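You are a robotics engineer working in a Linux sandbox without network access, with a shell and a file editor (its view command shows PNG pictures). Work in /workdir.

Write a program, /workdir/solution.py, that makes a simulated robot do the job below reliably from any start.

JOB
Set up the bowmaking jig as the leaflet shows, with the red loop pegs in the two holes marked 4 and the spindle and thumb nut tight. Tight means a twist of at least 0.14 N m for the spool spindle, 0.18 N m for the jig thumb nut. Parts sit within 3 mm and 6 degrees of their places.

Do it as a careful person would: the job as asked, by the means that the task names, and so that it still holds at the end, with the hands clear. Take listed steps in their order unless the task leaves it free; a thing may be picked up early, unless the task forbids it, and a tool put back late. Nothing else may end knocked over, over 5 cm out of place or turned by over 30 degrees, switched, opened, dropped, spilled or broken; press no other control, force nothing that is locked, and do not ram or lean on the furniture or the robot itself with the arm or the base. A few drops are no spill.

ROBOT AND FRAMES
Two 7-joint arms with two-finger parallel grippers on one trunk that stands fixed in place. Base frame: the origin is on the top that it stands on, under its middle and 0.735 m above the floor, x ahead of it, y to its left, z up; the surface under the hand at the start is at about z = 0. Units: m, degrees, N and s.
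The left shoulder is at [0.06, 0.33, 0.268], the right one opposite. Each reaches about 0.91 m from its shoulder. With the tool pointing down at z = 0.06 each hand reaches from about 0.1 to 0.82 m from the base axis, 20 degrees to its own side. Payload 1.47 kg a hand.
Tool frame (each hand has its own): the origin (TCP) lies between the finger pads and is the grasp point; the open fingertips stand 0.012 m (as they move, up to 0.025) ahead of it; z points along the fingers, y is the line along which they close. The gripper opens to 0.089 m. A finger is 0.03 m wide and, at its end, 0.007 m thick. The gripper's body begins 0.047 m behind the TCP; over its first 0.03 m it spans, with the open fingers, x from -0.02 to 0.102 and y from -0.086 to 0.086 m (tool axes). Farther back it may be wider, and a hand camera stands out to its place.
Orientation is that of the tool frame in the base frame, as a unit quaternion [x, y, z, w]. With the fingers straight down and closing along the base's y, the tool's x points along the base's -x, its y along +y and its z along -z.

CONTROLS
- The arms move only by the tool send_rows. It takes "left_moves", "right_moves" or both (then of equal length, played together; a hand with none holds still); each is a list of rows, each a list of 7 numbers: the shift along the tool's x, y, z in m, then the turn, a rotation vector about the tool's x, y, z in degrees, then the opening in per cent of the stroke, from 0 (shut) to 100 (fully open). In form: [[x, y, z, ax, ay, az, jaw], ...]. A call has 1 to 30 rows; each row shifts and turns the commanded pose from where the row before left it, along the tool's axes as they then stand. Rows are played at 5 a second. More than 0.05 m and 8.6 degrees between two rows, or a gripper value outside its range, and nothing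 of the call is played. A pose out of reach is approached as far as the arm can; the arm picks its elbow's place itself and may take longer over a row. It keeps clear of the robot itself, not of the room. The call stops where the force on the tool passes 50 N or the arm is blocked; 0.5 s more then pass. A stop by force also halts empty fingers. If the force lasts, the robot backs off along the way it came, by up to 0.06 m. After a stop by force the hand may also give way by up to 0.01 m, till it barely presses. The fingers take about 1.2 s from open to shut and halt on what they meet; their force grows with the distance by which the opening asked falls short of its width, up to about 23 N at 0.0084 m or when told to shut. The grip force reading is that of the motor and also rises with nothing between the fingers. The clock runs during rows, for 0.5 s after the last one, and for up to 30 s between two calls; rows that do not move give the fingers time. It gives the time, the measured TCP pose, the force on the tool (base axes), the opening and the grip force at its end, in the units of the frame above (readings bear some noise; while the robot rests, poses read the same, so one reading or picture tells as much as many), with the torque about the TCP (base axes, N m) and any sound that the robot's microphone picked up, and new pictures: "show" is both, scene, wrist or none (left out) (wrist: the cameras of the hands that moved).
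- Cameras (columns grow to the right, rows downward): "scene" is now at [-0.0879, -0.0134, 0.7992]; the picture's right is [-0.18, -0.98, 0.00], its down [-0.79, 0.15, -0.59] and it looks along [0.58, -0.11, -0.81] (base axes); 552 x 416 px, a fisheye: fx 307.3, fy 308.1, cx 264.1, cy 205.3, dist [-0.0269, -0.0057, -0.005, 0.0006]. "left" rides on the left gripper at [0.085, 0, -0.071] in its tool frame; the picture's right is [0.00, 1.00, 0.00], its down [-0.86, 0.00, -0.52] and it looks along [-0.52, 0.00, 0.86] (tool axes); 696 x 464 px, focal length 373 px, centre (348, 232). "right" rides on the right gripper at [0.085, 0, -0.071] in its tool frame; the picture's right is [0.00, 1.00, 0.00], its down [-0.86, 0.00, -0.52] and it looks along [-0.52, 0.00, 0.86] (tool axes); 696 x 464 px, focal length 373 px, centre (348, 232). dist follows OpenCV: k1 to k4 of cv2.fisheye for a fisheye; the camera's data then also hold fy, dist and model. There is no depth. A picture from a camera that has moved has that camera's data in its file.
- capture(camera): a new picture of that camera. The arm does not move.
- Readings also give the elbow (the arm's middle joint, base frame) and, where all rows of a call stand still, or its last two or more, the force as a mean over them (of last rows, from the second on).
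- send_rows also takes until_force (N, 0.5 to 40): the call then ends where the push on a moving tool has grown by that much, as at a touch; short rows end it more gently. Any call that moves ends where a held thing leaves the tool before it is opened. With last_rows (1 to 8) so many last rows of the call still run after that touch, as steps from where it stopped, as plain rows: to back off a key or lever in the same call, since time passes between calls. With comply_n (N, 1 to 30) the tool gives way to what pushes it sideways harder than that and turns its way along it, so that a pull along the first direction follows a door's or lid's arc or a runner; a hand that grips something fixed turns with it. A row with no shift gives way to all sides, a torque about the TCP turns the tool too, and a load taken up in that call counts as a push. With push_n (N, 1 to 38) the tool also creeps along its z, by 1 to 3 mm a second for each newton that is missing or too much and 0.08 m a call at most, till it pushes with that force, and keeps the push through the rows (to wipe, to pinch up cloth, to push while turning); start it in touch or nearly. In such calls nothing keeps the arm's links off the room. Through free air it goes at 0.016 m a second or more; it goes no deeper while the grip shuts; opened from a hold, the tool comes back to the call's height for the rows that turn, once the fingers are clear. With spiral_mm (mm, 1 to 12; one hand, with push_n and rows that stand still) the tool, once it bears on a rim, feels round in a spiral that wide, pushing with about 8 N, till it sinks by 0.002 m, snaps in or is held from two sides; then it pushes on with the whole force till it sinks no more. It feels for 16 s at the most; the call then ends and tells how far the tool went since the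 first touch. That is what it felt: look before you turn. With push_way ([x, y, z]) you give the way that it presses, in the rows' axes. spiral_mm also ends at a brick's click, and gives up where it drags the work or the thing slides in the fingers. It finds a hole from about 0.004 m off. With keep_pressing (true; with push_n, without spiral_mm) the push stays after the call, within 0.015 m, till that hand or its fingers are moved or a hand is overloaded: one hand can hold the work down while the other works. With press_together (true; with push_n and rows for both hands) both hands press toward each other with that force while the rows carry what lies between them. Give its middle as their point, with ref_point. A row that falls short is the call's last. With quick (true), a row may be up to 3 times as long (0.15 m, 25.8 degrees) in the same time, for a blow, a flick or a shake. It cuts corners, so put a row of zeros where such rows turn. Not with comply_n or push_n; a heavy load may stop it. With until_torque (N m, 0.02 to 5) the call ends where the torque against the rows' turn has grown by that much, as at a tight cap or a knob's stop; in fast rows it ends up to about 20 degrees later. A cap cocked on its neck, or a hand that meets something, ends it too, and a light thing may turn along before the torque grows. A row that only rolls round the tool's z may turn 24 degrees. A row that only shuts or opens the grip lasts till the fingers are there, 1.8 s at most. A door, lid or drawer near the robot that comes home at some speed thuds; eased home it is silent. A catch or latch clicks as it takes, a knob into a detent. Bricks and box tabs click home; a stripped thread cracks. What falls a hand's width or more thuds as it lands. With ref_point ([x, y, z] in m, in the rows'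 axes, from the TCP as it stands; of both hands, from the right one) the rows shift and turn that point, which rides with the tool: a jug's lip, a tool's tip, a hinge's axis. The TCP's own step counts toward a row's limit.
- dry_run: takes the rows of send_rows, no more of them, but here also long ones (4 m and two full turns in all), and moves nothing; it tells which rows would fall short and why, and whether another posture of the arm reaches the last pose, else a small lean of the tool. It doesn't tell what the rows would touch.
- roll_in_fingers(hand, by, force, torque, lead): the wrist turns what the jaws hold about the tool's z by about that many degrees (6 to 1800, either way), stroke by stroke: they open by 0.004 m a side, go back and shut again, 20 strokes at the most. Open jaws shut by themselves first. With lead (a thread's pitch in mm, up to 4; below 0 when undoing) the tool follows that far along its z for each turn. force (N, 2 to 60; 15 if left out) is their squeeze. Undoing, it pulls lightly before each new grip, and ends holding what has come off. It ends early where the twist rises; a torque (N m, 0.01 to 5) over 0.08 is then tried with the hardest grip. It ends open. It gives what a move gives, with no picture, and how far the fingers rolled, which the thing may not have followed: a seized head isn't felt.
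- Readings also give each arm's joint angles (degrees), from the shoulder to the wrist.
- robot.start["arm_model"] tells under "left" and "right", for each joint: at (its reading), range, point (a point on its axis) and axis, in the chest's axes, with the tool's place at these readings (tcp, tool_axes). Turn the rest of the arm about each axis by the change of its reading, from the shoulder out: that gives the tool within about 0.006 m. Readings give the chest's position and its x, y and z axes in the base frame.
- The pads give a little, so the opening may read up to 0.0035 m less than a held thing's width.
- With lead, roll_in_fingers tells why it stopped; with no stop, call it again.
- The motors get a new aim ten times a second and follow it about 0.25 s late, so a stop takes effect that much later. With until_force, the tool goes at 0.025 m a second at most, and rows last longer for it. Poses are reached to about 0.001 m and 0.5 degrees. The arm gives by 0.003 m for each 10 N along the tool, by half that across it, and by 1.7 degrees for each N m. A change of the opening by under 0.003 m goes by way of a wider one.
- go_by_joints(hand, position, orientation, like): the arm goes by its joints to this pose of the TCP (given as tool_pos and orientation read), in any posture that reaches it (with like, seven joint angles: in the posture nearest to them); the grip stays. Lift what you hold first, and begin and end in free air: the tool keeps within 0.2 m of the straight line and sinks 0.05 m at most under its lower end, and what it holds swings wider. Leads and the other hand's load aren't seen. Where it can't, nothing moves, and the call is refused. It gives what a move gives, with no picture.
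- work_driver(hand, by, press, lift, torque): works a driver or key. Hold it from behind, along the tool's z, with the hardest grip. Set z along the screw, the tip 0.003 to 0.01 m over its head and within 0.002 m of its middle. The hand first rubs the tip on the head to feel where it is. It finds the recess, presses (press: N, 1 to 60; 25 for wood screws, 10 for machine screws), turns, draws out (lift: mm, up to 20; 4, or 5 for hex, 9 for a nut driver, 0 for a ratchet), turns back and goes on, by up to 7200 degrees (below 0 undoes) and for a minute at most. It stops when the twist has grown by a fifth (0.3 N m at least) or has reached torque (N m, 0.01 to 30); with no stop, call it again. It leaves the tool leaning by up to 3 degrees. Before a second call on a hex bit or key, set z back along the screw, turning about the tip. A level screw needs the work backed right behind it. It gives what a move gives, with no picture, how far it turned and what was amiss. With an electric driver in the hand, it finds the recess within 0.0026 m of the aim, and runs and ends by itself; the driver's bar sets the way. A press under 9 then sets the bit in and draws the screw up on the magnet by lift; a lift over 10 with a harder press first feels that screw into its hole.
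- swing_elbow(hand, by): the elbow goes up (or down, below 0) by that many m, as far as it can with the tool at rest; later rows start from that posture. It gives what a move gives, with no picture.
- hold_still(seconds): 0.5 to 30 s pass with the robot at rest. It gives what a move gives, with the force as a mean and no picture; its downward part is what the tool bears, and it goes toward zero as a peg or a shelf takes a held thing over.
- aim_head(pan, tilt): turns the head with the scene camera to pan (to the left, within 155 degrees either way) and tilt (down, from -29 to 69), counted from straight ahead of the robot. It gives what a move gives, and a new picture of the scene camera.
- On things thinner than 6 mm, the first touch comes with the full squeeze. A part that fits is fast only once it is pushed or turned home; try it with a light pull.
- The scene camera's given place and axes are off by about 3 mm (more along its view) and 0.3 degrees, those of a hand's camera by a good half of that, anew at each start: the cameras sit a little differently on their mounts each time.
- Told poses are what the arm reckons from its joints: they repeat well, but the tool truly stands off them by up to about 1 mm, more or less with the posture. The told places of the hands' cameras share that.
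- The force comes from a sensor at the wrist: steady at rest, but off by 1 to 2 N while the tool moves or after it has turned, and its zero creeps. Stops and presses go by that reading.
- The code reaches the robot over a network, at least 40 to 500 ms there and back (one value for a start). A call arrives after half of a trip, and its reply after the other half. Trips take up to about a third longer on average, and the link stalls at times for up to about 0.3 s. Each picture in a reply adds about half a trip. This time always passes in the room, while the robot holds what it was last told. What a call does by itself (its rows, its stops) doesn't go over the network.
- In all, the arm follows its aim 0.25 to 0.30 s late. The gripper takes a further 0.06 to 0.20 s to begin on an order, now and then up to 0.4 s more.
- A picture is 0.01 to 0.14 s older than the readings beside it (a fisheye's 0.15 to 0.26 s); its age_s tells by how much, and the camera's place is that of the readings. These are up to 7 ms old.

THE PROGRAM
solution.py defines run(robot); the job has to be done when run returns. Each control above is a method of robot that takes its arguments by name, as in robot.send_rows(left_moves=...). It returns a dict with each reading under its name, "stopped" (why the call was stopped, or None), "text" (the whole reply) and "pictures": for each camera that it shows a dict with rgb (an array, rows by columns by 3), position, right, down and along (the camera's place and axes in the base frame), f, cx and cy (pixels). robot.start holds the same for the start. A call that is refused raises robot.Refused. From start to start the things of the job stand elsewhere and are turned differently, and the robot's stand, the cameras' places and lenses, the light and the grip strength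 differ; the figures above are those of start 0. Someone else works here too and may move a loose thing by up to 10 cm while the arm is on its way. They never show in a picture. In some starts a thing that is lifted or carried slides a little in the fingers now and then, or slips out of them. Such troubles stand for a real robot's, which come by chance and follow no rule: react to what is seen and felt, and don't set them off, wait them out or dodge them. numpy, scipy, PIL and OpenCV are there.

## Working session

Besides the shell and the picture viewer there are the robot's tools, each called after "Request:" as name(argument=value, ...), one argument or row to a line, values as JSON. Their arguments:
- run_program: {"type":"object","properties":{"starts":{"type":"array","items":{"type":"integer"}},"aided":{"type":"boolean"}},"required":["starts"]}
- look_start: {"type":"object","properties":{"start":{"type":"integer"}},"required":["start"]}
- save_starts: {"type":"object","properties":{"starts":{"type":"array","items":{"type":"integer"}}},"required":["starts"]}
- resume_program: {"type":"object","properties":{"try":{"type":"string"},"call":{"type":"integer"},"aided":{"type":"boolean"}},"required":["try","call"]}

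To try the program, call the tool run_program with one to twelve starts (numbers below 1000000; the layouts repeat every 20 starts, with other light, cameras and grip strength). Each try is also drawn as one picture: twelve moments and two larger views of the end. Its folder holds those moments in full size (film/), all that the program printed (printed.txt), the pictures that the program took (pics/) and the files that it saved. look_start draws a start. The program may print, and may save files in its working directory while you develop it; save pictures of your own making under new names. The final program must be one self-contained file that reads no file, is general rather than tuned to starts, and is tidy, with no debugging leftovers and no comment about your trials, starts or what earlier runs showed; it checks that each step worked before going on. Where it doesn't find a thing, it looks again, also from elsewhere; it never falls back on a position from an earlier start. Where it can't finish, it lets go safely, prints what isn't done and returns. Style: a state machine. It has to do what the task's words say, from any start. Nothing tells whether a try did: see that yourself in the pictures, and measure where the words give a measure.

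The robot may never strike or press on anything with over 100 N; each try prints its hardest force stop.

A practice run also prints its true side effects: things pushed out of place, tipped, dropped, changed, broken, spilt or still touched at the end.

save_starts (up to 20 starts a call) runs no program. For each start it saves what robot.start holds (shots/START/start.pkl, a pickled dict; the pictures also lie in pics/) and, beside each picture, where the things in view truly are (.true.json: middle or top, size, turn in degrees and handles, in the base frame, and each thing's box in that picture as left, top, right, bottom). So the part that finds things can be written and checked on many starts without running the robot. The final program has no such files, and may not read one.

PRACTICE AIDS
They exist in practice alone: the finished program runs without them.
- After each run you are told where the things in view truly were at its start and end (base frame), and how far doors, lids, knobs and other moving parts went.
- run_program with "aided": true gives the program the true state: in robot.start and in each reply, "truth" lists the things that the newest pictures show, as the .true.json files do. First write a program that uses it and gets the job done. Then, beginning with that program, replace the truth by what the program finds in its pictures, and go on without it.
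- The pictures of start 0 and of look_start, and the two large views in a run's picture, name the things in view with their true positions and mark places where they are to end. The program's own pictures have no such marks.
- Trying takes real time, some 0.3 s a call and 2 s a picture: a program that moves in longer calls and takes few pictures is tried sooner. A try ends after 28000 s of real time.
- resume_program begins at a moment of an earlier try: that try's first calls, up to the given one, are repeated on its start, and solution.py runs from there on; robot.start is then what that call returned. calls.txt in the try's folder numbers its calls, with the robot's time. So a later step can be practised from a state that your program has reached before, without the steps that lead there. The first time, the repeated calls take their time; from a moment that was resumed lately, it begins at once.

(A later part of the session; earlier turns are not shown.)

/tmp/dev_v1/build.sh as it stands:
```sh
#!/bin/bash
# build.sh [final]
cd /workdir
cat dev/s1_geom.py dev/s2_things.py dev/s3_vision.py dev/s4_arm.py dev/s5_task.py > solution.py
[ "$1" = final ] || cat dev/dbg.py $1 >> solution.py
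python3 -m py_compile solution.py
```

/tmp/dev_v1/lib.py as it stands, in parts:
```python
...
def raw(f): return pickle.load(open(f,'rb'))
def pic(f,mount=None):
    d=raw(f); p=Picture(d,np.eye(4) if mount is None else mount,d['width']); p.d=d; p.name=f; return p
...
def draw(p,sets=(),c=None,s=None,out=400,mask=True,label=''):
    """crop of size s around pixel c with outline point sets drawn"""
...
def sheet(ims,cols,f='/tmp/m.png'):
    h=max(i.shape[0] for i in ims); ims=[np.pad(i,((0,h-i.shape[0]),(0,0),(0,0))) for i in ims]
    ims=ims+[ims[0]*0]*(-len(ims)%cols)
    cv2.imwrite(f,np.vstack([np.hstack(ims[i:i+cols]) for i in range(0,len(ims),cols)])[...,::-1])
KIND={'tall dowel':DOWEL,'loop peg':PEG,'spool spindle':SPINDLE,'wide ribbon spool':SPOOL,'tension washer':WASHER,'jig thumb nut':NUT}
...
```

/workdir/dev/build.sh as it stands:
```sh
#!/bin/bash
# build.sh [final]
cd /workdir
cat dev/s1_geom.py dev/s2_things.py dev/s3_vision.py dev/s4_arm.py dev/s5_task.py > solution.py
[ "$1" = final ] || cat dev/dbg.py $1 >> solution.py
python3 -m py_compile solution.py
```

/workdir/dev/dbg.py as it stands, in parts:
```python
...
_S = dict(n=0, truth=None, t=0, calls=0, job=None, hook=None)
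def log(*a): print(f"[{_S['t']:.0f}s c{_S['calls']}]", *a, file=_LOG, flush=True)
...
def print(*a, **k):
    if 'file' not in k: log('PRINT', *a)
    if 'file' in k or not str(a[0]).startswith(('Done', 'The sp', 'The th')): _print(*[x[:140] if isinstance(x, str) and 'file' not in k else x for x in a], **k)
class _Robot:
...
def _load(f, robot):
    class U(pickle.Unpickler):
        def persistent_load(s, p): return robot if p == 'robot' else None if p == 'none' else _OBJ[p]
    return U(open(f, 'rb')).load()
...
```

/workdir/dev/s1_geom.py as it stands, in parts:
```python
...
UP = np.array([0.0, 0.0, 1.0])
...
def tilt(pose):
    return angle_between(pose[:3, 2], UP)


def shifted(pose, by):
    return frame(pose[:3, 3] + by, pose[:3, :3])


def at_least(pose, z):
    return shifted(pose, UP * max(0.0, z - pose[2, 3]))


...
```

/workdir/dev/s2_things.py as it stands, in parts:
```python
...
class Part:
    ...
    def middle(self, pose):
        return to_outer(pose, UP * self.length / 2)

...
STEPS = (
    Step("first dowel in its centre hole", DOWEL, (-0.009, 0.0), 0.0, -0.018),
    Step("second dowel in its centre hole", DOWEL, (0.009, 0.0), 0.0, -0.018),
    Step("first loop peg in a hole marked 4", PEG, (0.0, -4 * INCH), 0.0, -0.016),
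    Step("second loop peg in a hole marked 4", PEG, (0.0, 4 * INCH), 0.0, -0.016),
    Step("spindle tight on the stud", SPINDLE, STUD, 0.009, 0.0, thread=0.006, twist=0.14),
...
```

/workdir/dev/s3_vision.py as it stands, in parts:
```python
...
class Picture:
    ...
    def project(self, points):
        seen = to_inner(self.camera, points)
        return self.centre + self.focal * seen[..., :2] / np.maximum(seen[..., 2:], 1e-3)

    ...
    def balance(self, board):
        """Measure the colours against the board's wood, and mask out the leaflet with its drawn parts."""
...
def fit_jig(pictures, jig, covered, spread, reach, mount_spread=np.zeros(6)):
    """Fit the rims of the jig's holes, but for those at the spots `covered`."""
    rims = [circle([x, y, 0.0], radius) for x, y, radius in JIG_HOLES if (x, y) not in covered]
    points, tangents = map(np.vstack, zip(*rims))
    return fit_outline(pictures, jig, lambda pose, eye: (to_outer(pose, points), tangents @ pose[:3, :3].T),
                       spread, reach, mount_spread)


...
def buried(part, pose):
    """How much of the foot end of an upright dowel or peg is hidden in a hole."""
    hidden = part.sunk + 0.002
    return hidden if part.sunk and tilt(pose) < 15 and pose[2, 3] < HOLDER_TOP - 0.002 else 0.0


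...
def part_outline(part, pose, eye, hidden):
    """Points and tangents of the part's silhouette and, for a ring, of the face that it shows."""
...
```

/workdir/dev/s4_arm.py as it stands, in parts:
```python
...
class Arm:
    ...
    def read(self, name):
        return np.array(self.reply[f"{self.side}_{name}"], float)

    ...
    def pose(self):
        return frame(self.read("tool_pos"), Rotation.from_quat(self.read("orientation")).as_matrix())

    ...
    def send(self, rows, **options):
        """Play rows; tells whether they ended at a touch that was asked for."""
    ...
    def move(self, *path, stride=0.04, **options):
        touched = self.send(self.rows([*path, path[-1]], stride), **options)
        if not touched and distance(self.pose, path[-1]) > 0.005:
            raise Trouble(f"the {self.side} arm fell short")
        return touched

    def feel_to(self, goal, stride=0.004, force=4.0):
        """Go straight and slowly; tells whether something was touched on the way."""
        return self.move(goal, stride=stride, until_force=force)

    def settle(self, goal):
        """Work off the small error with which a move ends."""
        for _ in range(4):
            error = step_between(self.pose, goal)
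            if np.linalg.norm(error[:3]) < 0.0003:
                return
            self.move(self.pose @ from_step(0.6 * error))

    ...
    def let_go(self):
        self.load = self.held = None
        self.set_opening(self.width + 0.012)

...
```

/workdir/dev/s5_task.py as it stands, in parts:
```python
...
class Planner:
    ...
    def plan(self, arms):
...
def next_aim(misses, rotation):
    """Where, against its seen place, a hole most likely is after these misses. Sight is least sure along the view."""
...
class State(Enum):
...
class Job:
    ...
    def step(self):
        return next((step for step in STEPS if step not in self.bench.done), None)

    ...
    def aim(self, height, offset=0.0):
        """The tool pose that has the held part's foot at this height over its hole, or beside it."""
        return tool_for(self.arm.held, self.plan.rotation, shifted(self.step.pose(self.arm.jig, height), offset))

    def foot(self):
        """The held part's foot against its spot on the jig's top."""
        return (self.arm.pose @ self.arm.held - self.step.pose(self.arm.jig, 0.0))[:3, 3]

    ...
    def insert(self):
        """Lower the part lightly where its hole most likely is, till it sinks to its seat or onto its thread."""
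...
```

```bash
cd /workdir; cat > dev/x1.py <<'E'
def until(job, state, stop):
    while state is not stop: state = getattr(job, state.name.lower())()
def run(robot):
    r = _Robot(robot); job = _S['job'] = _load('/workdir/runs/013_start21/st_0042_CHOOSE.pk', r)
    for a in job.arms: a.reply = r.hold_still(seconds=0.5)
    job.bench.done = list(STEPS[:2])
    for part in ('peg', 'dowel'):
        until(job, State.CHOOSE, State.INSERT)
        arm = job.arm; step = job.step
        def F():
            arm.reply = r.hold_still(seconds=0.5); return arm.read('wrist_force')
        def nudge(d, **k):
            return arm.send([[*(np.array(d) @ arm.pose[:3, :3]), 0, 0, 0, 0]], **k)
        def st(): return f"{(job.foot() * 1000).round(1)} F {(arm.read('wrist_force') - zero).round(1)}"
        def poke(off):
            nonlocal zero
            arm.move(shifted(arm.pose, UP * (0.003 - job.foot()[2])), stride=0.005)
            arm.move(job.aim(0.003, off), stride=0.005); arm.settle(job.aim(0.002, off)); zero = F()
            arm.feel_to(job.aim(-0.010, off), stride=0.0012, force=3.5); log('   poke', st())
        def A():
            for i in range(8):
                if job.foot()[2] < -0.008 or job.foot()[2] > -0.0002: return
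                nudge([0, 0, -0.0015]); f = F() - zero; log('    press', st())
                nudge(np.clip(f * [1, 1, 0] * 0.0002, -0.0008, 0.0008)); F(); log('    side ', st())
                arm.feel_to(shifted(arm.pose, -UP * (0.010 + job.foot()[2])), stride=0.0012, force=max(1.0, 4.5 - np.linalg.norm(arm.read('wrist_force') - zero))); log('    down ', st())
        def B():
            arm.send([[0, 0, 0.0005, 0, 0, 0, 0]] * 16, comply_n=1, until_force=7); F(); log('    B', st(), arm.reply['stopped'])
        def C():
            for i in range(2):
                arm.send([[0, 0, 0, 0, 0, 0, 0]] * 8, comply_n=1, push_n=4); F(); log('    C', st(), 'tilt', (180 - tilt(arm.pose)).round(1))
        def D():
            arm.send([[0, 0, 0, 0, 0, 0, 0]] * 3, spiral_mm=2, push_n=4); t = arm.reply['text']; F(); log('    D', st(), [l for l in t.split('\n') if 'sank' in l or 'stopped' in l or 'spiral' in l or 'touch' in l])
        def centre():
            for i in range(4):
                f = F() - zero
                if np.hypot(*f[:2]) < 0.5: break
                nudge(f * [1, 1, 0] * 0.00012)
            F(); log('   centre', st()); return job.foot() * [1, 1, 0]
        zero = F(); c = np.zeros(3); misses = []
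        for i in range(10):
            poke(next_aim(misses, job.plan.rotation)); misses.append(job.foot() * [1, 1, 0]); A()
            if job.foot()[2] < -0.006: c = centre(); break
        for name, m in (('A', A), ('B', B), ('C', C), ('D', D)):
            for off in ([0, 0.8], [0.9, 0], [-0.7, -0.7], [0, -1.1]):
                log('TRIAL', part, name, off)
                try:
                    poke(c + np.array([*off, 0]) / 1000); m()
                    if job.foot()[2] < -0.006: c = centre()
                except Trouble as e: log('   trouble', e)
            arm.move(shifted(arm.pose, UP * (0.003 - job.foot()[2])), stride=0.005)
            until(job, State.MEASURE, State.INSERT); c = np.zeros(3); misses = []
            for i in range(10):
                poke(next_aim(misses, job.plan.rotation)); misses.append(job.foot() * [1, 1, 0]); A()
                if job.foot()[2] < -0.006: c = centre(); break
        arm.feel_to(job.aim(step.seat - 0.002, c), stride=0.0012, force=5); arm.let_go(); arm.move(at_least(arm.pose, 0.2))
        job.bench.done = [STEPS[2]]
E
dev/build.sh dev/x1.py
```

```text
(no output)
```

Request:
resume_program(
  try="013_start21",
  call=42,
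  aided=true,
)

```text
start 21: the program crashed; ended at 870 s after 630 calls; force stops 0; side effects: jig dowel0 is still touched; picture: runs/014_start21/film.png
truly, at the start (base frame, m): tall dowel middle [0.431, 0.26, 0.072], turned -90.0 degrees; tall dowel middle [0.431, 0.2, 0.072], turned -90.0 degrees; loop peg middle [0.261, 0.13, 0.047], turned -90.0 degrees; loop peg middle [0.261, 0.07, 0.047], turned -90.0 degrees; wide ribbon spool middle [0.32, -0.438, 0.03], turned 84.0 degrees; tension washer middle [0.173, -0.292, 0.014], turned 25.0 degrees; spool spindle middle [0.504, -0.048, 0.047], turned -169.0 degrees; jig thumb nut middle [0.265, -0.281, 0.015], turned 61.0 degrees; bowmaking jig middle [0.38, -0.06, 0.027], turned -90.0 degrees; jig project board middle [0.448, -0.06, 0.015], turned -90.0 degrees; leaflet middle [0.634, -0.06, 0.142], turned -90.0 degrees
truly, at the end (base frame, m): tall dowel middle [0.375, -0.029, 0.096], turned -77.0 degrees; tall dowel middle [0.431, 0.2, 0.072], turned -90.0 degrees; loop peg middle [0.261, 0.13, 0.047], turned -90.0 degrees; loop peg middle [0.381, -0.122, 0.053], turned -147.0 degrees; wide ribbon spool middle [0.32, -0.438, 0.03], turned 84.0 degrees; tension washer middle [0.173, -0.292, 0.014], turned 25.0 degrees; spool spindle middle [0.504, -0.048, 0.047], turned -169.0 degrees; jig thumb nut middle [0.265, -0.281, 0.015], turned 61.0 degrees; bowmaking jig middle [0.381, -0.06, 0.027], turned -90.0 degrees; jig project board middle [0.448, -0.06, 0.015], turned -90.0 degrees; leaflet middle [0.634, -0.06, 0.142], turned -90.0 degrees
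Traceback (most recent call last):
  File "solution.py", line 1601, in run
    until(job, State.MEASURE, State.INSERT); c = np.zeros(3); misses = []
    ~~~~~^^^^^^^^^^^^^^^^^^^^^^^^^^^^^^^^^^
  File "solution.py", line 1552, in until
    while state is not stop: state = getattr(job, state.name.lower())()
                                     ~~~~~~~~~~~~~~~~~~~~~~~~~~~~~~~~^^
  File "solution.py", line 1532, in g
    return f(self)
  File "solution.py", line 1352, in measure
    raise Trouble("the part touched nothing beside its hole")
<run_path>.Trouble: the part touched nothing beside its hole
```

```bash
cd /workdir/runs/014_start21; grep -v "touch \[\|look\| jig \|search\|plan" log.txt | cut -c1-230 | sed 's/ c[0-9]*\]/]/; s/  */ /g' | head -190
```

```text
[73s] CHOOSE loop peg
[73s] LOCATE loop peg
[88s] PICK loop peg
[110s] shut 0.016 24.9
[113s] MEASURE loop peg
[122s] held [ 0.3 0. 55.1] lean -0.1 e-t [-0.6 0.3 0.4] tilt 1
[130s] held [ 0.3 -0.1 55.1] lean -0.1 e-t [-0.7 0.5 0.1] tilt 0
[141s] poke [ 0.7 -0. -1.2] F [-0.2 -1.1 0.5]
[142s] press [ 0.8 0.1 -1.2] F [-0.9 -1.2 2.8]
[144s] side [-0.2 -0.2 -2.3] F [ 0.5 -0.5 0.4]
[147s] down [ 0.1 -0.4 -10. ] F [-0.1 -0.4 0.7]
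[149s] centre [ 0.3 -0.4 -9.9] F [-0.3 -0.1 0.5]
[149s] TRIAL peg A [0, 0.8]
[158s] poke [ 0.3 0.7 -0.5] F [ 0.2 -0.5 0.4]
[160s] press [ 0. 0.6 -0.7] F [ 0.2 -1. 2.9]
[162s] side [ 0.1 0.5 -1. ] F [ 0. -1.3 3.1]
[163s] down [-0.3 0.2 -1.2] F [-0.1 -0.7 0.6]
[165s] press [-0.2 0.3 -1.2] F [ 0.1 -2.9 2.9]
[167s] side [ 0. 0.1 -1.4] F [-0.4 -1.5 3.1]
[168s] down [-0.3 -0.4 -1.7] F [-0.3 -0.3 -0.2]
[171s] press [-0.1 -0.1 -2.6] F [ 0.1 -0.2 0.3]
[172s] side [ 0. -0.1 -2.6] F [ 0.1 -0.1 0.4]
[175s] down [ -0.3 -0.1 -10.8] F [0.3 0.1 0.1]
[177s] centre [ -0.3 -0.1 -10.8] F [-0.1 0. 0. ]
[177s] TRIAL peg A [0.9, 0]
[186s] poke [ 1.1 0.4 -0.9] F [ 0.2 -0.3 -0.2]
[188s] press [ 1.2 0.3 -1. ] F [-0.9 -0.7 1.9]
[190s] side [ 1.1 0.3 -1.1] F [-0.9 -1. 1.8]
[192s] down [ 0.8 0.1 -1.2] F [-0.4 -0.2 0.3]
[194s] press [ 1. 0.1 -1.2] F [-1.3 -0.2 2.6]
[195s] side [ 0.9 0.1 -1.3] F [-1.1 -0.3 2.3]
[196s] down [ 0.7 -0.1 -1.4] F [-0.2 -0.1 0.5]
[199s] press [ 0.8 -0. -1.4] F [-1. -0.7 2.7]
[200s] side [-0.3 -0.3 -2.4] F [ 0.7 -0.4 0.4]
[203s] down [ -0.2 -0.1 -10.2] F [ 0.3 0.1 -0.2]
[205s] centre [ -0.1 -0.1 -10.1] F [ 0.1 0.3 -0.3]
[205s] TRIAL peg A [-0.7, -0.7]
[214s] poke [-0.1 -0.7 -9.8] F [ 0.1 -0.2 -0.1]
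[216s] centre [-0.1 -0.6 -9.7] F [-0.1 0. -0.3]
[216s] TRIAL peg A [0, -1.1]
[224s] poke [-0.1 -1. -9.3] F [ 1. 1.1 -0.9]
[226s] centre [-0.1 -0.8 -8.5] F [-0.1 0.1 0.1]
[228s] MEASURE loop peg
[231s] held [ 0.3 -0.2 55. ] lean 0.0 e-t [-0.8 0.4 0.2] tilt 0
[239s] held [ 0.1 -0.3 55.1] lean 0.1 e-t [-0.4 0.6 0.2] tilt 0
[250s] poke [ 0.1 -0.5 -10.3] F [-2.6 0.1 -0.1]
[258s] centre [ 0.2 -0.5 -10.3] F [-0.7 -0.3 0.4]
[258s] TRIAL peg B [0, 0.8]
[265s] poke [ 0.3 0.2 -1.3] F [ 0.2 -0.2 0.3]
[270s] B [-0.3 0. -7.8] F [0.3 0.3 0.2] None
[273s] centre [-0.3 0.1 -7.7] F [0. 0.4 0.3]
[273s] TRIAL peg B [0.9, 0]
[282s] poke [ 0.7 0.1 -1.1] F [ 0.1 -0.4 0.3]
[287s] B [-0.2 -0.2 -7. ] F [ 0.4 -0.7 -0.4] None
[296s] centre [-0.3 -0.2 -7. ] F [ 0.5 -0.4 -0.4]
[296s] TRIAL peg B [-0.7, -0.7]
[306s] poke [-0.3 -0.7 -9. ] F [ 1.3 -0.8 0.7]
[311s] B [ -0.3 -0.8 -16.1] F [2.1 0.9 2.9] None
[315s] centre [ -0.3 -0.7 -16.2] F [-0.4 -0.3 6. ]
[315s] TRIAL peg B [0, -1.1]
[325s] poke [ 0.5 -0.8 -1.4] F [ 0.1 0.2 -0.4]
[330s] B [ 0.1 -0.5 -6.2] F [-0.3 0. -0.3] None
[334s] centre [ 0.1 -0.5 -6.2] F [-0.4 -0.1 -0.2]
[335s] MEASURE loop peg
[339s] held [-0.3 -0.4 55.1] lean 0.2 e-t [-1.4 0.7 -0.4] tilt 0
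[346s] held [ 0.2 -0.6 54.9] lean -0.1 e-t [-1.1 0.2 0.2] tilt 1
[357s] poke [ -0.2 -0.4 -10.6] F [ 0. -0.5 0. ]
[361s] centre [ -0.2 -0.4 -10.4] F [ 0. -0.4 -0.4]
[361s] TRIAL peg C [0, 0.8]
[370s] poke [ 0.3 0.7 -0.9] F [ 0.4 -0.3 1. ]
[374s] C [ 0.3 0.2 -10.3] F [0.3 0.2 0.5] tilt 0.2
[377s] C [ -0.1 0.4 -15.6] F [1.1 0.4 3.8] tilt 0.2
[386s] centre [ -0.3 0.3 -15.6] F [1. 0.4 3.5]
[386s] TRIAL peg C [0.9, 0]
[395s] poke [0.4 0.9 0.6] F [-0.1 -0.6 -0.4]
[398s] C [-0.3 0.6 -2. ] F [-0.3 0. -0.8] tilt 0.2
[402s] C [ -0.3 -0.4 -14.4] F [-0.4 0. 2.2] tilt 0.3
[410s] centre [ -0.2 -0.4 -14.4] F [-0.5 0.1 2.1]
[410s] TRIAL peg C [-0.7, -0.7]
[421s] poke [ -0.5 -0.4 -10.3] F [-0.1 2.3 1.2]
[424s] C [ -0.1 -0.4 -14.4] F [-1.6 -0.9 5.2] tilt 0.4
[428s] C [ -0.1 -0.5 -14.4] F [-0.9 -0.9 3.7] tilt 0.4
[436s] centre [ -0.2 -0.5 -14.4] F [-0.2 -1. 3.6]
[436s] TRIAL peg C [0, -1.1]
[446s] poke [ 0.7 -0.8 0.1] F [-0.1 0.7 0.2]
[449s] C [-0.4 -0.4 -2.9] F [ 0.9 1.1 -0.3] tilt 0.5
[453s] C [ -0. -0.1 -14.3] F [-1.3 -0.2 5.1] tilt 0.4
[462s] centre [ 0.4 0.1 -14.3] F [-0.2 -0.1 4.5]
[463s] MEASURE loop peg
[466s] held [ 0.2 -0.6 56.4] lean -0.2 e-t [-1.3 0.8 -0.1] tilt 1
[474s] held [ 0.3 -0.7 56.5] lean -0.0 e-t [-0.9 0.4 0.2] tilt 0
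[485s] poke [ 0.1 -0.2 -10.2] F [-0.4 -0.5 0.3]
[493s] centre [-0.4 -0.4 -9.8] F [ 0.7 -0.5 0.6]
[493s] TRIAL peg D [0, 0.8]
[503s] poke [-0.4 0.5 -1.3] F [-0.6 -0.5 1. ]
[507s] trouble stopped in row 3 (right hand): it sank and bears again, or is held from two sides; the commanded pose is now the measured one
[507s] TRIAL peg D [0.9, 0]
[516s] poke [ 0.2 -0.7 -1.4] F [ 0.3 -0.1 -0.4]
[524s] trouble stopped in row 3 (right hand): it sank and bears again, or is held from two sides; the commanded pose is now the measured one
[524s] TRIAL peg D [-0.7, -0.7]
[534s] poke [-0.6 -0.8 -1.3] F [0.2 0.2 0.9]
[538s] trouble stopped in row 3 (right hand): it sank and bears again, or is held from two sides; the commanded pose is now the measured one
[538s] TRIAL peg D [0, -1.1]
[546s] poke [ 0.4 -0.9 -1.5] F [0. 0.1 0.1]
[551s] trouble stopped in row 3 (right hand): it sank and bears again, or is held from two sides; the commanded pose is now the measured one
[552s] MEASURE loop peg
[556s] held [ 0. -0.8 56.3] lean 0.0 e-t [-0.8 0.4 0.1] tilt 1
[563s] held [ 0.2 -0.8 56.5] lean -0.3 e-t [-0.7 1.5 -0.1] tilt 1
[573s] poke [ 0.3 0.6 -1.7] F [-0.5 -1.4 0.3]
[575s] press [ 0.5 0.5 -2.7] F [-0.7 -1.5 0.7]
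[577s] side [-0.6 0.2 -2.6] F [ 0.2 -1.6 0.4]
[579s] down [ -0.3 0.4 -10.8] F [-0.3 -0.1 0.7]
[583s] centre [ -0.2 0.4 -10.7] F [-0.6 -0.2 0.6]
[588s] CHOOSE dowel
[594s] LOCATE dowel
[604s] PICK dowel
[628s] shut 0.01 24.6
[630s] MEASURE dowel
[641s] held [ 0.8 -0. 99. ] lean 0.0 e-t [-1.8 -0.2 -2.1] tilt 0
[649s] held [ 0.8 0. 97.2] lean 0.0 e-t [-1.3 0.2 -0.1] tilt 0
[660s] poke [-0.1 -0.1 -1.1] F [-0.8 -0.1 0.6]
[662s] press [-0.2 -0.3 -1.2] F [-1.2 0.2 2.9]
[664s] side [-0.2 -0.3 -1.3] F [-0.6 -1.4 3. ]
[665s] down [-0.4 -0.3 -1.4] F [-0.2 -0.9 1. ]
[667s] press [-0.4 -0.4 -1.5] F [-0.8 -0.3 2.9]
[668s] side [-0.5 -0.4 -1.6] F [-0.7 -0.5 2.9]
[670s] down [-0.5 -0.2 -1.5] F [-0.2 -1. 1.2]
[672s] press [-0.5 -0.1 -1.6] F [-0.5 -1.1 3.5]
[674s] side [-0.8 -0.1 -1.6] F [-0.5 -1.3 3.1]
[674s] down [-0.6 -0.2 -1.6] F [ 0. -1.1 1.1]
[676s] press [-0.8 -0.3 -1.7] F [-0.7 -0.2 2.9]
[678s] side [-1. -0.8 -3. ] F [-0.5 -0.8 0.1]
[680s] down [ -0.9 -0.8 -10. ] F [-0.2 -1.8 0.8]
[689s] centre [ -1.1 -0.6 -10.2] F [-0.3 -0.7 0.1]
[689s] TRIAL dowel A [0, 0.8]
[698s] poke [-1.6 -0.7 -9.3] F [ 0.2 -2.2 0.9]
[706s] centre [-1.5 -0.7 -9.5] F [ 0.1 -0.5 -0.2]
[706s] TRIAL dowel A [0.9, 0]
[715s] poke [-1.2 -0.9 -1.2] F [-0.2 -0.2 0. ]
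[717s] press [-1. -1.1 -2.5] F [ 0.1 -0.2 -0.1]
[719s] side [-1. -1.1 -2.5] F [ 0.2 -0.5 0.3]
[721s] down [ -1. -1.4 -10.5] F [ 0.1 -0.1 0.1]
[723s] centre [ -1. -1.4 -10.4] F [ 0.3 -0.3 0. ]
[723s] TRIAL dowel A [-0.7, -0.7]
[730s] poke [-1.9 -1.8 -0.8] F [-0.2 0.6 0.9]
[732s] press [-1.8 -1.7 -1.1] F [-0.3 1.1 2.8]
[734s] side [-1.8 -1.7 -1.1] F [-0.1 0.9 3. ]
[735s] down [-1.9 -1.6 -1.4] F [ 0.1 0.5 -0.4]
[737s] press [-1.9 -1.5 -2.6] F [0. 0.4 0. ]
[739s] side [-1.9 -1.5 -2.6] F [0. 0.4 0. ]
[741s] down [ -1.6 -1.6 -10.5] F [-0.1 0.1 0.4]
[744s] centre [ -1.5 -1.6 -10.4] F [-0.3 0.5 0.3]
[744s] TRIAL dowel A [0, -1.1]
[752s] poke [-1.8 -2.9 0.1] F [-0.1 0.3 -0.2]
[754s] MEASURE dowel
[757s] held [ 1.3 -0.6 97.8] lean -0.1 e-t [-0.7 -0.2 -0.8] tilt 0
[765s] held [ 1.8 -0.6 97.4] lean -0.4 e-t [-0.1 0.4 0.2] tilt 1
[774s] poke [-0. -0.7 -1. ] F [-0.2 -0.1 0.3]
[776s] press [-0.1 -0.8 -1.2] F [-0.7 -0.2 2.9]
[778s] side [-0.2 -0.5 -2.5] F [ 0. -0.1 0.2]
[780s] down [ -0.6 -0.7 -10. ] F [ 0.2 -0.1 0.4]
[783s] centre [-0.6 -0.7 -9.9] F [ 0.1 -0.1 0.3]
[783s] TRIAL dowel B [0, 0.8]
[793s] poke [ -0.7 -0.1 -10.3] F [0.2 0.3 0.4]
[798s] B [ -0.7 -0.2 -17.8] F [ 0.1 0.3 -0.1] None
[800s] centre [ -0.7 -0.3 -17.8] F [-0.1 0.4 0. ]
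[800s] TRIAL dowel B [0.9, 0]
[810s] poke [-0.2 -0.7 -1.1] F [-0.1 -0.3 0.2]
[815s] B [-1.1 0.3 -4.3] F [-0.1 -0.2 0.4] None
[815s] TRIAL dowel B [-0.7, -0.7]
[824s] poke [-1.1 -1. -1.2] F [ 0.3 -0.1 0.8]
[829s] B [-1.4 -0.2 -6.7] F [ 0.3 -0.4 0.2] None
[835s] centre [-1.4 -0.2 -6.7] F [ 0.3 -0.5 0.4]
[835s] TRIAL dowel B [0, -1.1]
[845s] poke [-1. -1.2 -9.3] F [-1. 2.4 1.1]
[850s] B [ -0.8 -1.4 -17.9] F [-0.7 1.3 0.3] None
[858s] centre [ -1.3 -1.2 -17.9] F [0.1 1.1 0.4]
[860s] MEASURE dowel
[864s] held [ -0.5 -0.7 104.5] lean 0.8 e-t [-2. 1.1 -7.2] tilt 0
```

```bash
cd /workdir
python3 - <<'E'
import sys; sys.path.insert(0,'/workdir/dev')
from lib import *
# true pose of the held part in the tool frame at the first MEASURE / SET_DOWN picture of each carry
for r in sorted(glob.glob('/workdir/runs/013_*')):
    out=[]; last=None; pick=None
    for f in sorted(glob.glob(r+'/p*.pkl')):
        d=raw(f)
        if d['state'] in('MEASURE','SET_DOWN') and last=='PICK':
            P=STEPS[d['step']].part; est=P.middle(d['tool']@d['held'])
            ts=[t for t in d['truth'] if KIND.get(t['name']) is P]
            if ts:
                t=min(ts,key=lambda t:np.linalg.norm(t['centre']-est)); e=(t['centre']-est)*1000
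                out.append(f"{P.name[-5:]}({e[0]:+.0f},{e[1]:+.0f},{e[2]:+.0f} t{t['tilt']:.0f})")
        last=d['state']
    print(r[-7:],' '.join(out))
E
grep -l "left the tool" runs/*/printed.txt runs/*/calls.txt 2>/dev/null | head
```

```text
start11 dowel(-1,+1,+1 t0) dowel(+0,+0,+0 t0) p peg(-1,-0,+0 t0) p peg(-1,+1,+1 t0) indle(-0,-0,+0 t0) spool(-0,-0,-0 t0) asher(-1,-1,+0 t0)
start16 dowel(+1,-0,+0 t0) dowel(+1,+0,-1 t0) p peg(+0,-0,+1 t0) p peg(+1,+0,+1 t0) indle(+1,+0,-0 t0) spool(+1,+0,-1 t0) asher(+0,+1,+1 t1) asher(+1,+0,-0 t1) b nut(+0,+1,-0 t0)
start19 dowel(-1,+0,-0 t0) dowel(-1,-1,-0 t0) p peg(-0,-0,-0 t0) p peg(+0,-0,+0 t0) indle(+0,+0,-0 t0) spool(-0,-0,-0 t0) asher(-1,+0,+1 t0) b nut(+1,-0,-0 t15) b nut(+1,+0,-1 t0)
_start2 dowel(-0,-1,-0 t0) dowel(+0,-0,+0 t1) p peg(-0,-0,+0 t0) p peg(-1,-0,+0 t0) indle(-0,+1,-0 t0) spool(+1,+0,-0 t0) asher(-1,+0,-1 t0) b nut(-0,+0,-0 t0)
start21 dowel(+2,+0,+2 t0) dowel(+1,+0,+1 t0) p peg(+0,+0,+1 t0) p peg(-0,-0,-2 t1) p peg(+1,-0,+0 t0) indle(-0,-0,+0 t0) spool(-0,-0,-1 t0)
start27 dowel(+0,-0,+1 t0) dowel(-0,+0,-0 t0) p peg(+1,+1,+0 t0) p peg(+0,-0,+0 t0) indle(-0,+1,-0 t1) spool(+0,+1,-0 t0) asher(+1,+1,-0 t1) b nut(-0,+1,+0 t1)
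_start3 dowel(-1,+0,+1 t0) dowel(-1,+0,+1 t0) p peg(-1,-1,+1 t1) p peg(-1,+0,+2 t0) indle(+1,-0,+1 t0) spool(+0,-0,-1 t0) asher(-1,-1,-1 t0) b nut(-1,-1,-0 t0)
start33 dowel(+1,+0,+1 t0) dowel(+1,-1,+1 t0) p peg(-0,+0,+0 t0) p peg(+1,-0,+1 t0) indle(+1,-0,+0 t1) spool(+0,+0,-5 t0) asher(+0,+0,+0 t0) b nut(+0,+0,+0 t1)
_start4 dowel(-0,+0,-1 t0) dowel(-1,+0,-0 t0) p peg(-1,-0,+0 t0) p peg(-0,-0,+1 t1)
_start5 dowel(+1,-1,+1 t0) dowel(+1,-0,+1 t0) p peg(+1,-0,+0 t0) p peg(+1,+0,-0 t0) indle(+1,-0,-1 t0) spool(-0,-1,-1 t1) spool(+1,-1,-1 t0) asher(+2,-1,+1 t1) b nut(+0,-0,-0 t1)
_start6 dowel(+0,+0,+1 t0) dowel(+1,+1,+0 t0) p peg(-1,-1,-0 t0) p peg(+1,+1,+0 t0)
_start8 dowel(-1,-0,+0 t0) dowel(-0,-0,+0 t0) p peg(-0,-1,-1 t0) p peg(-0,+0,+0 t0) indle(+1,-1,-1 t0) spool(+1,-0,-0 t1) asher(+0,-1,+0 t15) asher(+1,-0,+0 t0) b nut(+1,-0,-1 t0)
runs/011_start16/printed.txt
runs/011_start4/printed.txt
```

```bash
cd /workdir/runs; p(){ n=$(grep -n "$2" 013_start$1/log.txt | head -1 | cut -d: -f1); echo "=== $1"; sed -n "$((n-$3)),$((n+$4))p" 013_start$1/log.txt | cut -c1-260; }; p 16 "PRINT MEASURE" 11 1; p 8 "is stuck" 16 1; p 5 "PRINT INSPECT" 5 1;  p 33 "PRINT PICK" 7 1; p 6 "PRINT CALIB" 9 1
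```

```text
=== 16
[900s c420]   plan ('right', 'yaw 75 tilt 0', 'grip', [0.0, 0.0, 22.0], True, [0.379, -0.055, 0.092], 'yaw -0 tilt 0') 1.2s
[904s c421] LOCATE washer
[912s c426]   look p051 right [0.305 0.31  0.199] J [ 70  51  -2  47   2  83 113]
[919s c430]   look p052 right [0.255 0.363 0.144] J [ 65  45  16  71 -20  51  26]
[919s c430]   search washer [0.63] ['[0.254 0.361 0.014] t0 e-t [-0.8 -0.4 -0.2] tilt 0'] 0.9s
[919s c430]   plan ('right', 'yaw 75 tilt 0', 'grip', [0.0, 0.0, 22.0], True, [0.379, -0.055, 0.092], 'yaw -0 tilt 0') 0.5s
[919s c430] PICK washer
[925s c435]   look p053 right [0.254 0.36  0.055] J [ 68  68  18  40 -18  73   5]
[925s c435]   search washer [0.58, 0.13] ['[0.254 0.361 0.013] t0 e-t [-0.9 -0.3 -0.7] tilt 0'] 2.4s
[940s c443]   shut 0.0332 28.0
[942s c444] MEASURE washer
[942s c445] PRINT MEASURE: right hand would fall short: row 1 (row 1: the arm is stretched; short by 0.053 m and 0.0 degrees; another posture of the arm reaches the last pose)
[942s c445] RECOVER washer
=== 8
[850s c428] SET_DOWN washer
[855s c433]   look p054 right [ 0.291 -0.001  0.06 ] J [ 48   5   7 143  -1  32  -4]
[855s c433]   held [ 1.4 -0.  27.9] lean -15.5 e-t [-0.4  0.4 -0.3] tilt 15
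[859s c435]   touch [0.2 0.2 6.6] z 0.0398 foot [-138.4  106.3  -24.1] F [0.2 0.1 0.5]
[862s c437] CHOOSE washer
[862s c437]   plan ('right', 'yaw 60 tilt 15', 'grip', [0.0, 0.0, 22.0], False, [0.47, -0.3, 0.009], 'yaw 0 tilt 0') 0.8s
[862s c437] LOCATE washer
[872s c444]   look p055 right [0.24  0.05  0.203] J [ 60  -8   4 130   1  58 -71]
[877s c448]   look p056 right [0.315 0.024 0.144] J [ 50   0   4 132   0  48   9]
[877s c448]   search washer [0.63] ['[0.29  0.    0.013] t0 e-t [-0.2  0.  -0.6] tilt 0'] 0.9s
[877s c448]   plan ('right', 'yaw 60 tilt 0', 'grip', [0.0, 0.0, 22.0], True, [0.429, -0.105, 0.092], 'yaw -0 tilt 0') 0.6s
[877s c448] PICK washer
[882s c453]   look p057 right [ 0.29  -0.     0.055] J [ 50   6   5 143  -1  31  -4]
[882s c453]   search washer [0.57] ['[0.29  0.    0.013] t0 e-t [-0.3  0.1 -0.8] tilt 0'] 1.6s
[892s c458]   shut 0.0325 27.8
[893s c459]   touch [ -0.3  -0.6 -15. ] z 0.0363 foot [-132.5  100.8  -25.9] F [0.2 0.  0.5]
[894s c460] PRINT PICK: the washer is stuck
[894s c460] RECOVER washer
=== 5
[1252s c507] INSPECT 
[1257s c512]   look p065 right [ 0.461 -0.002  0.216] J [ 30  12   4 105  15  67  72]
[1257s c512]   jig 0.82 [378.6  80.8  36. ] 0.02
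[1257s c512]   seated dowel True q 0.55 [ 0.2  0.2 -0.3] e-t [-1.4  0.8  0. ] tilt 0
[1257s c512]   seated dowel False q 0.52 [0.  0.1 5.3] e-t [-2.4  0.8  0. ] tilt 0
[1257s c512] PRINT INSPECT: a dowel is no longer on its seat
[1257s c512] RECOVER dowel
=== 33
[790s c390]   plan ('right', 'yaw 75 tilt 0', 'grip', [0.0, 0.0, 21.0], True, [0.379, -0.155, 0.101], 'yaw -0 tilt 0') 0.8s
[794s c391] LOCATE thumb nut
[799s c396]   look p055 right [0.234 0.057 0.2  ] J [ 63  -7   3 129   0  58  21]
[804s c400]   look p056 right [0.158 0.033 0.141] J [ 71 -11   4 144   1  46 -61]
[804s c400]   search thumb nut [0.68] ['[0.184 0.008 0.015] t0 e-t [-0.6  0.1 -0.4] tilt 0'] 0.8s
[804s c400]   plan ('right', 'yaw 75 tilt 0', 'grip', [0.0, 0.0, 21.0], True, [0.379, -0.155, 0.101], 'yaw -0 tilt 0') 0.6s
[804s c400] PICK thumb nut
[804s c400] PRINT PICK: no way across is clear
[804s c400] RECOVER thumb nut
=== 6
[662s c457]   look p055 left [0.36  0.081 0.32 ] J [ 36 -28   0 133   7  62 -26]
[668s c461]   look p056 right [ 0.46  -0.271  0.32 ] J [  2 -21   0 126  14  68 -63]
[672s c464]   look p057 right [ 0.281 -0.27   0.32 ] J [  2 -60   0 148  13  84 -58]
[674s c467]   look p058 right [ 0.361 -0.08   0.32 ] J [ 36 -28   1 133   7  62 -26]
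[674s c467] CALIBRATE spindle
[681s c471]   look p059 right [0.38  0.028 0.18 ] J [ 43   5   5 119   0  56 120]
[687s c474]   look p060 right [0.38  0.029 0.2  ] J [ 38   4  11 117  -1  59   1]
[693s c477]   look p061 right [0.38  0.029 0.18 ] J [  32    5   16  119   -2   56 -119]
[693s c477]   jigfit 0.61
[694s c478] PRINT CALIBRATE: it found no way there; nothing moved
[694s c478] RECOVER spindle
```

```bash
cd /workdir; cat > dev/t/seat.py <<'E'
import sys; sys.path.insert(0,'/workdir/dev')
from lib import *
ims=[]
for r in sorted(glob.glob(f'/workdir/runs/{sys.argv[1]}')):
    for f in sorted(glob.glob(r+'/p*.pkl')):
        d=raw(f)
        if d['state']=='INSPECT':
            p=pic(f,d['mount']); p.balance(d['board']); jig,_=fit_jig([p],d['jig'],[s.spot for s in STEPS],[0.002,0.002,0,0,0,0.4],6)
            sets=[part_outline(s.part,s.pose(jig),p.eye,buried(s.part,s.pose(jig)))[0] for s in STEPS[:4]]
            ims.append(draw(p,[np.vstack(sets)[::2]],p.project(jig[:3,3]+0.045*UP),380,500,label=f[-18:]))
sheet(ims[:6],3)
E
python3 dev/t/seat.py '013_start[358]*' && echo ok
```

```text
ok
```

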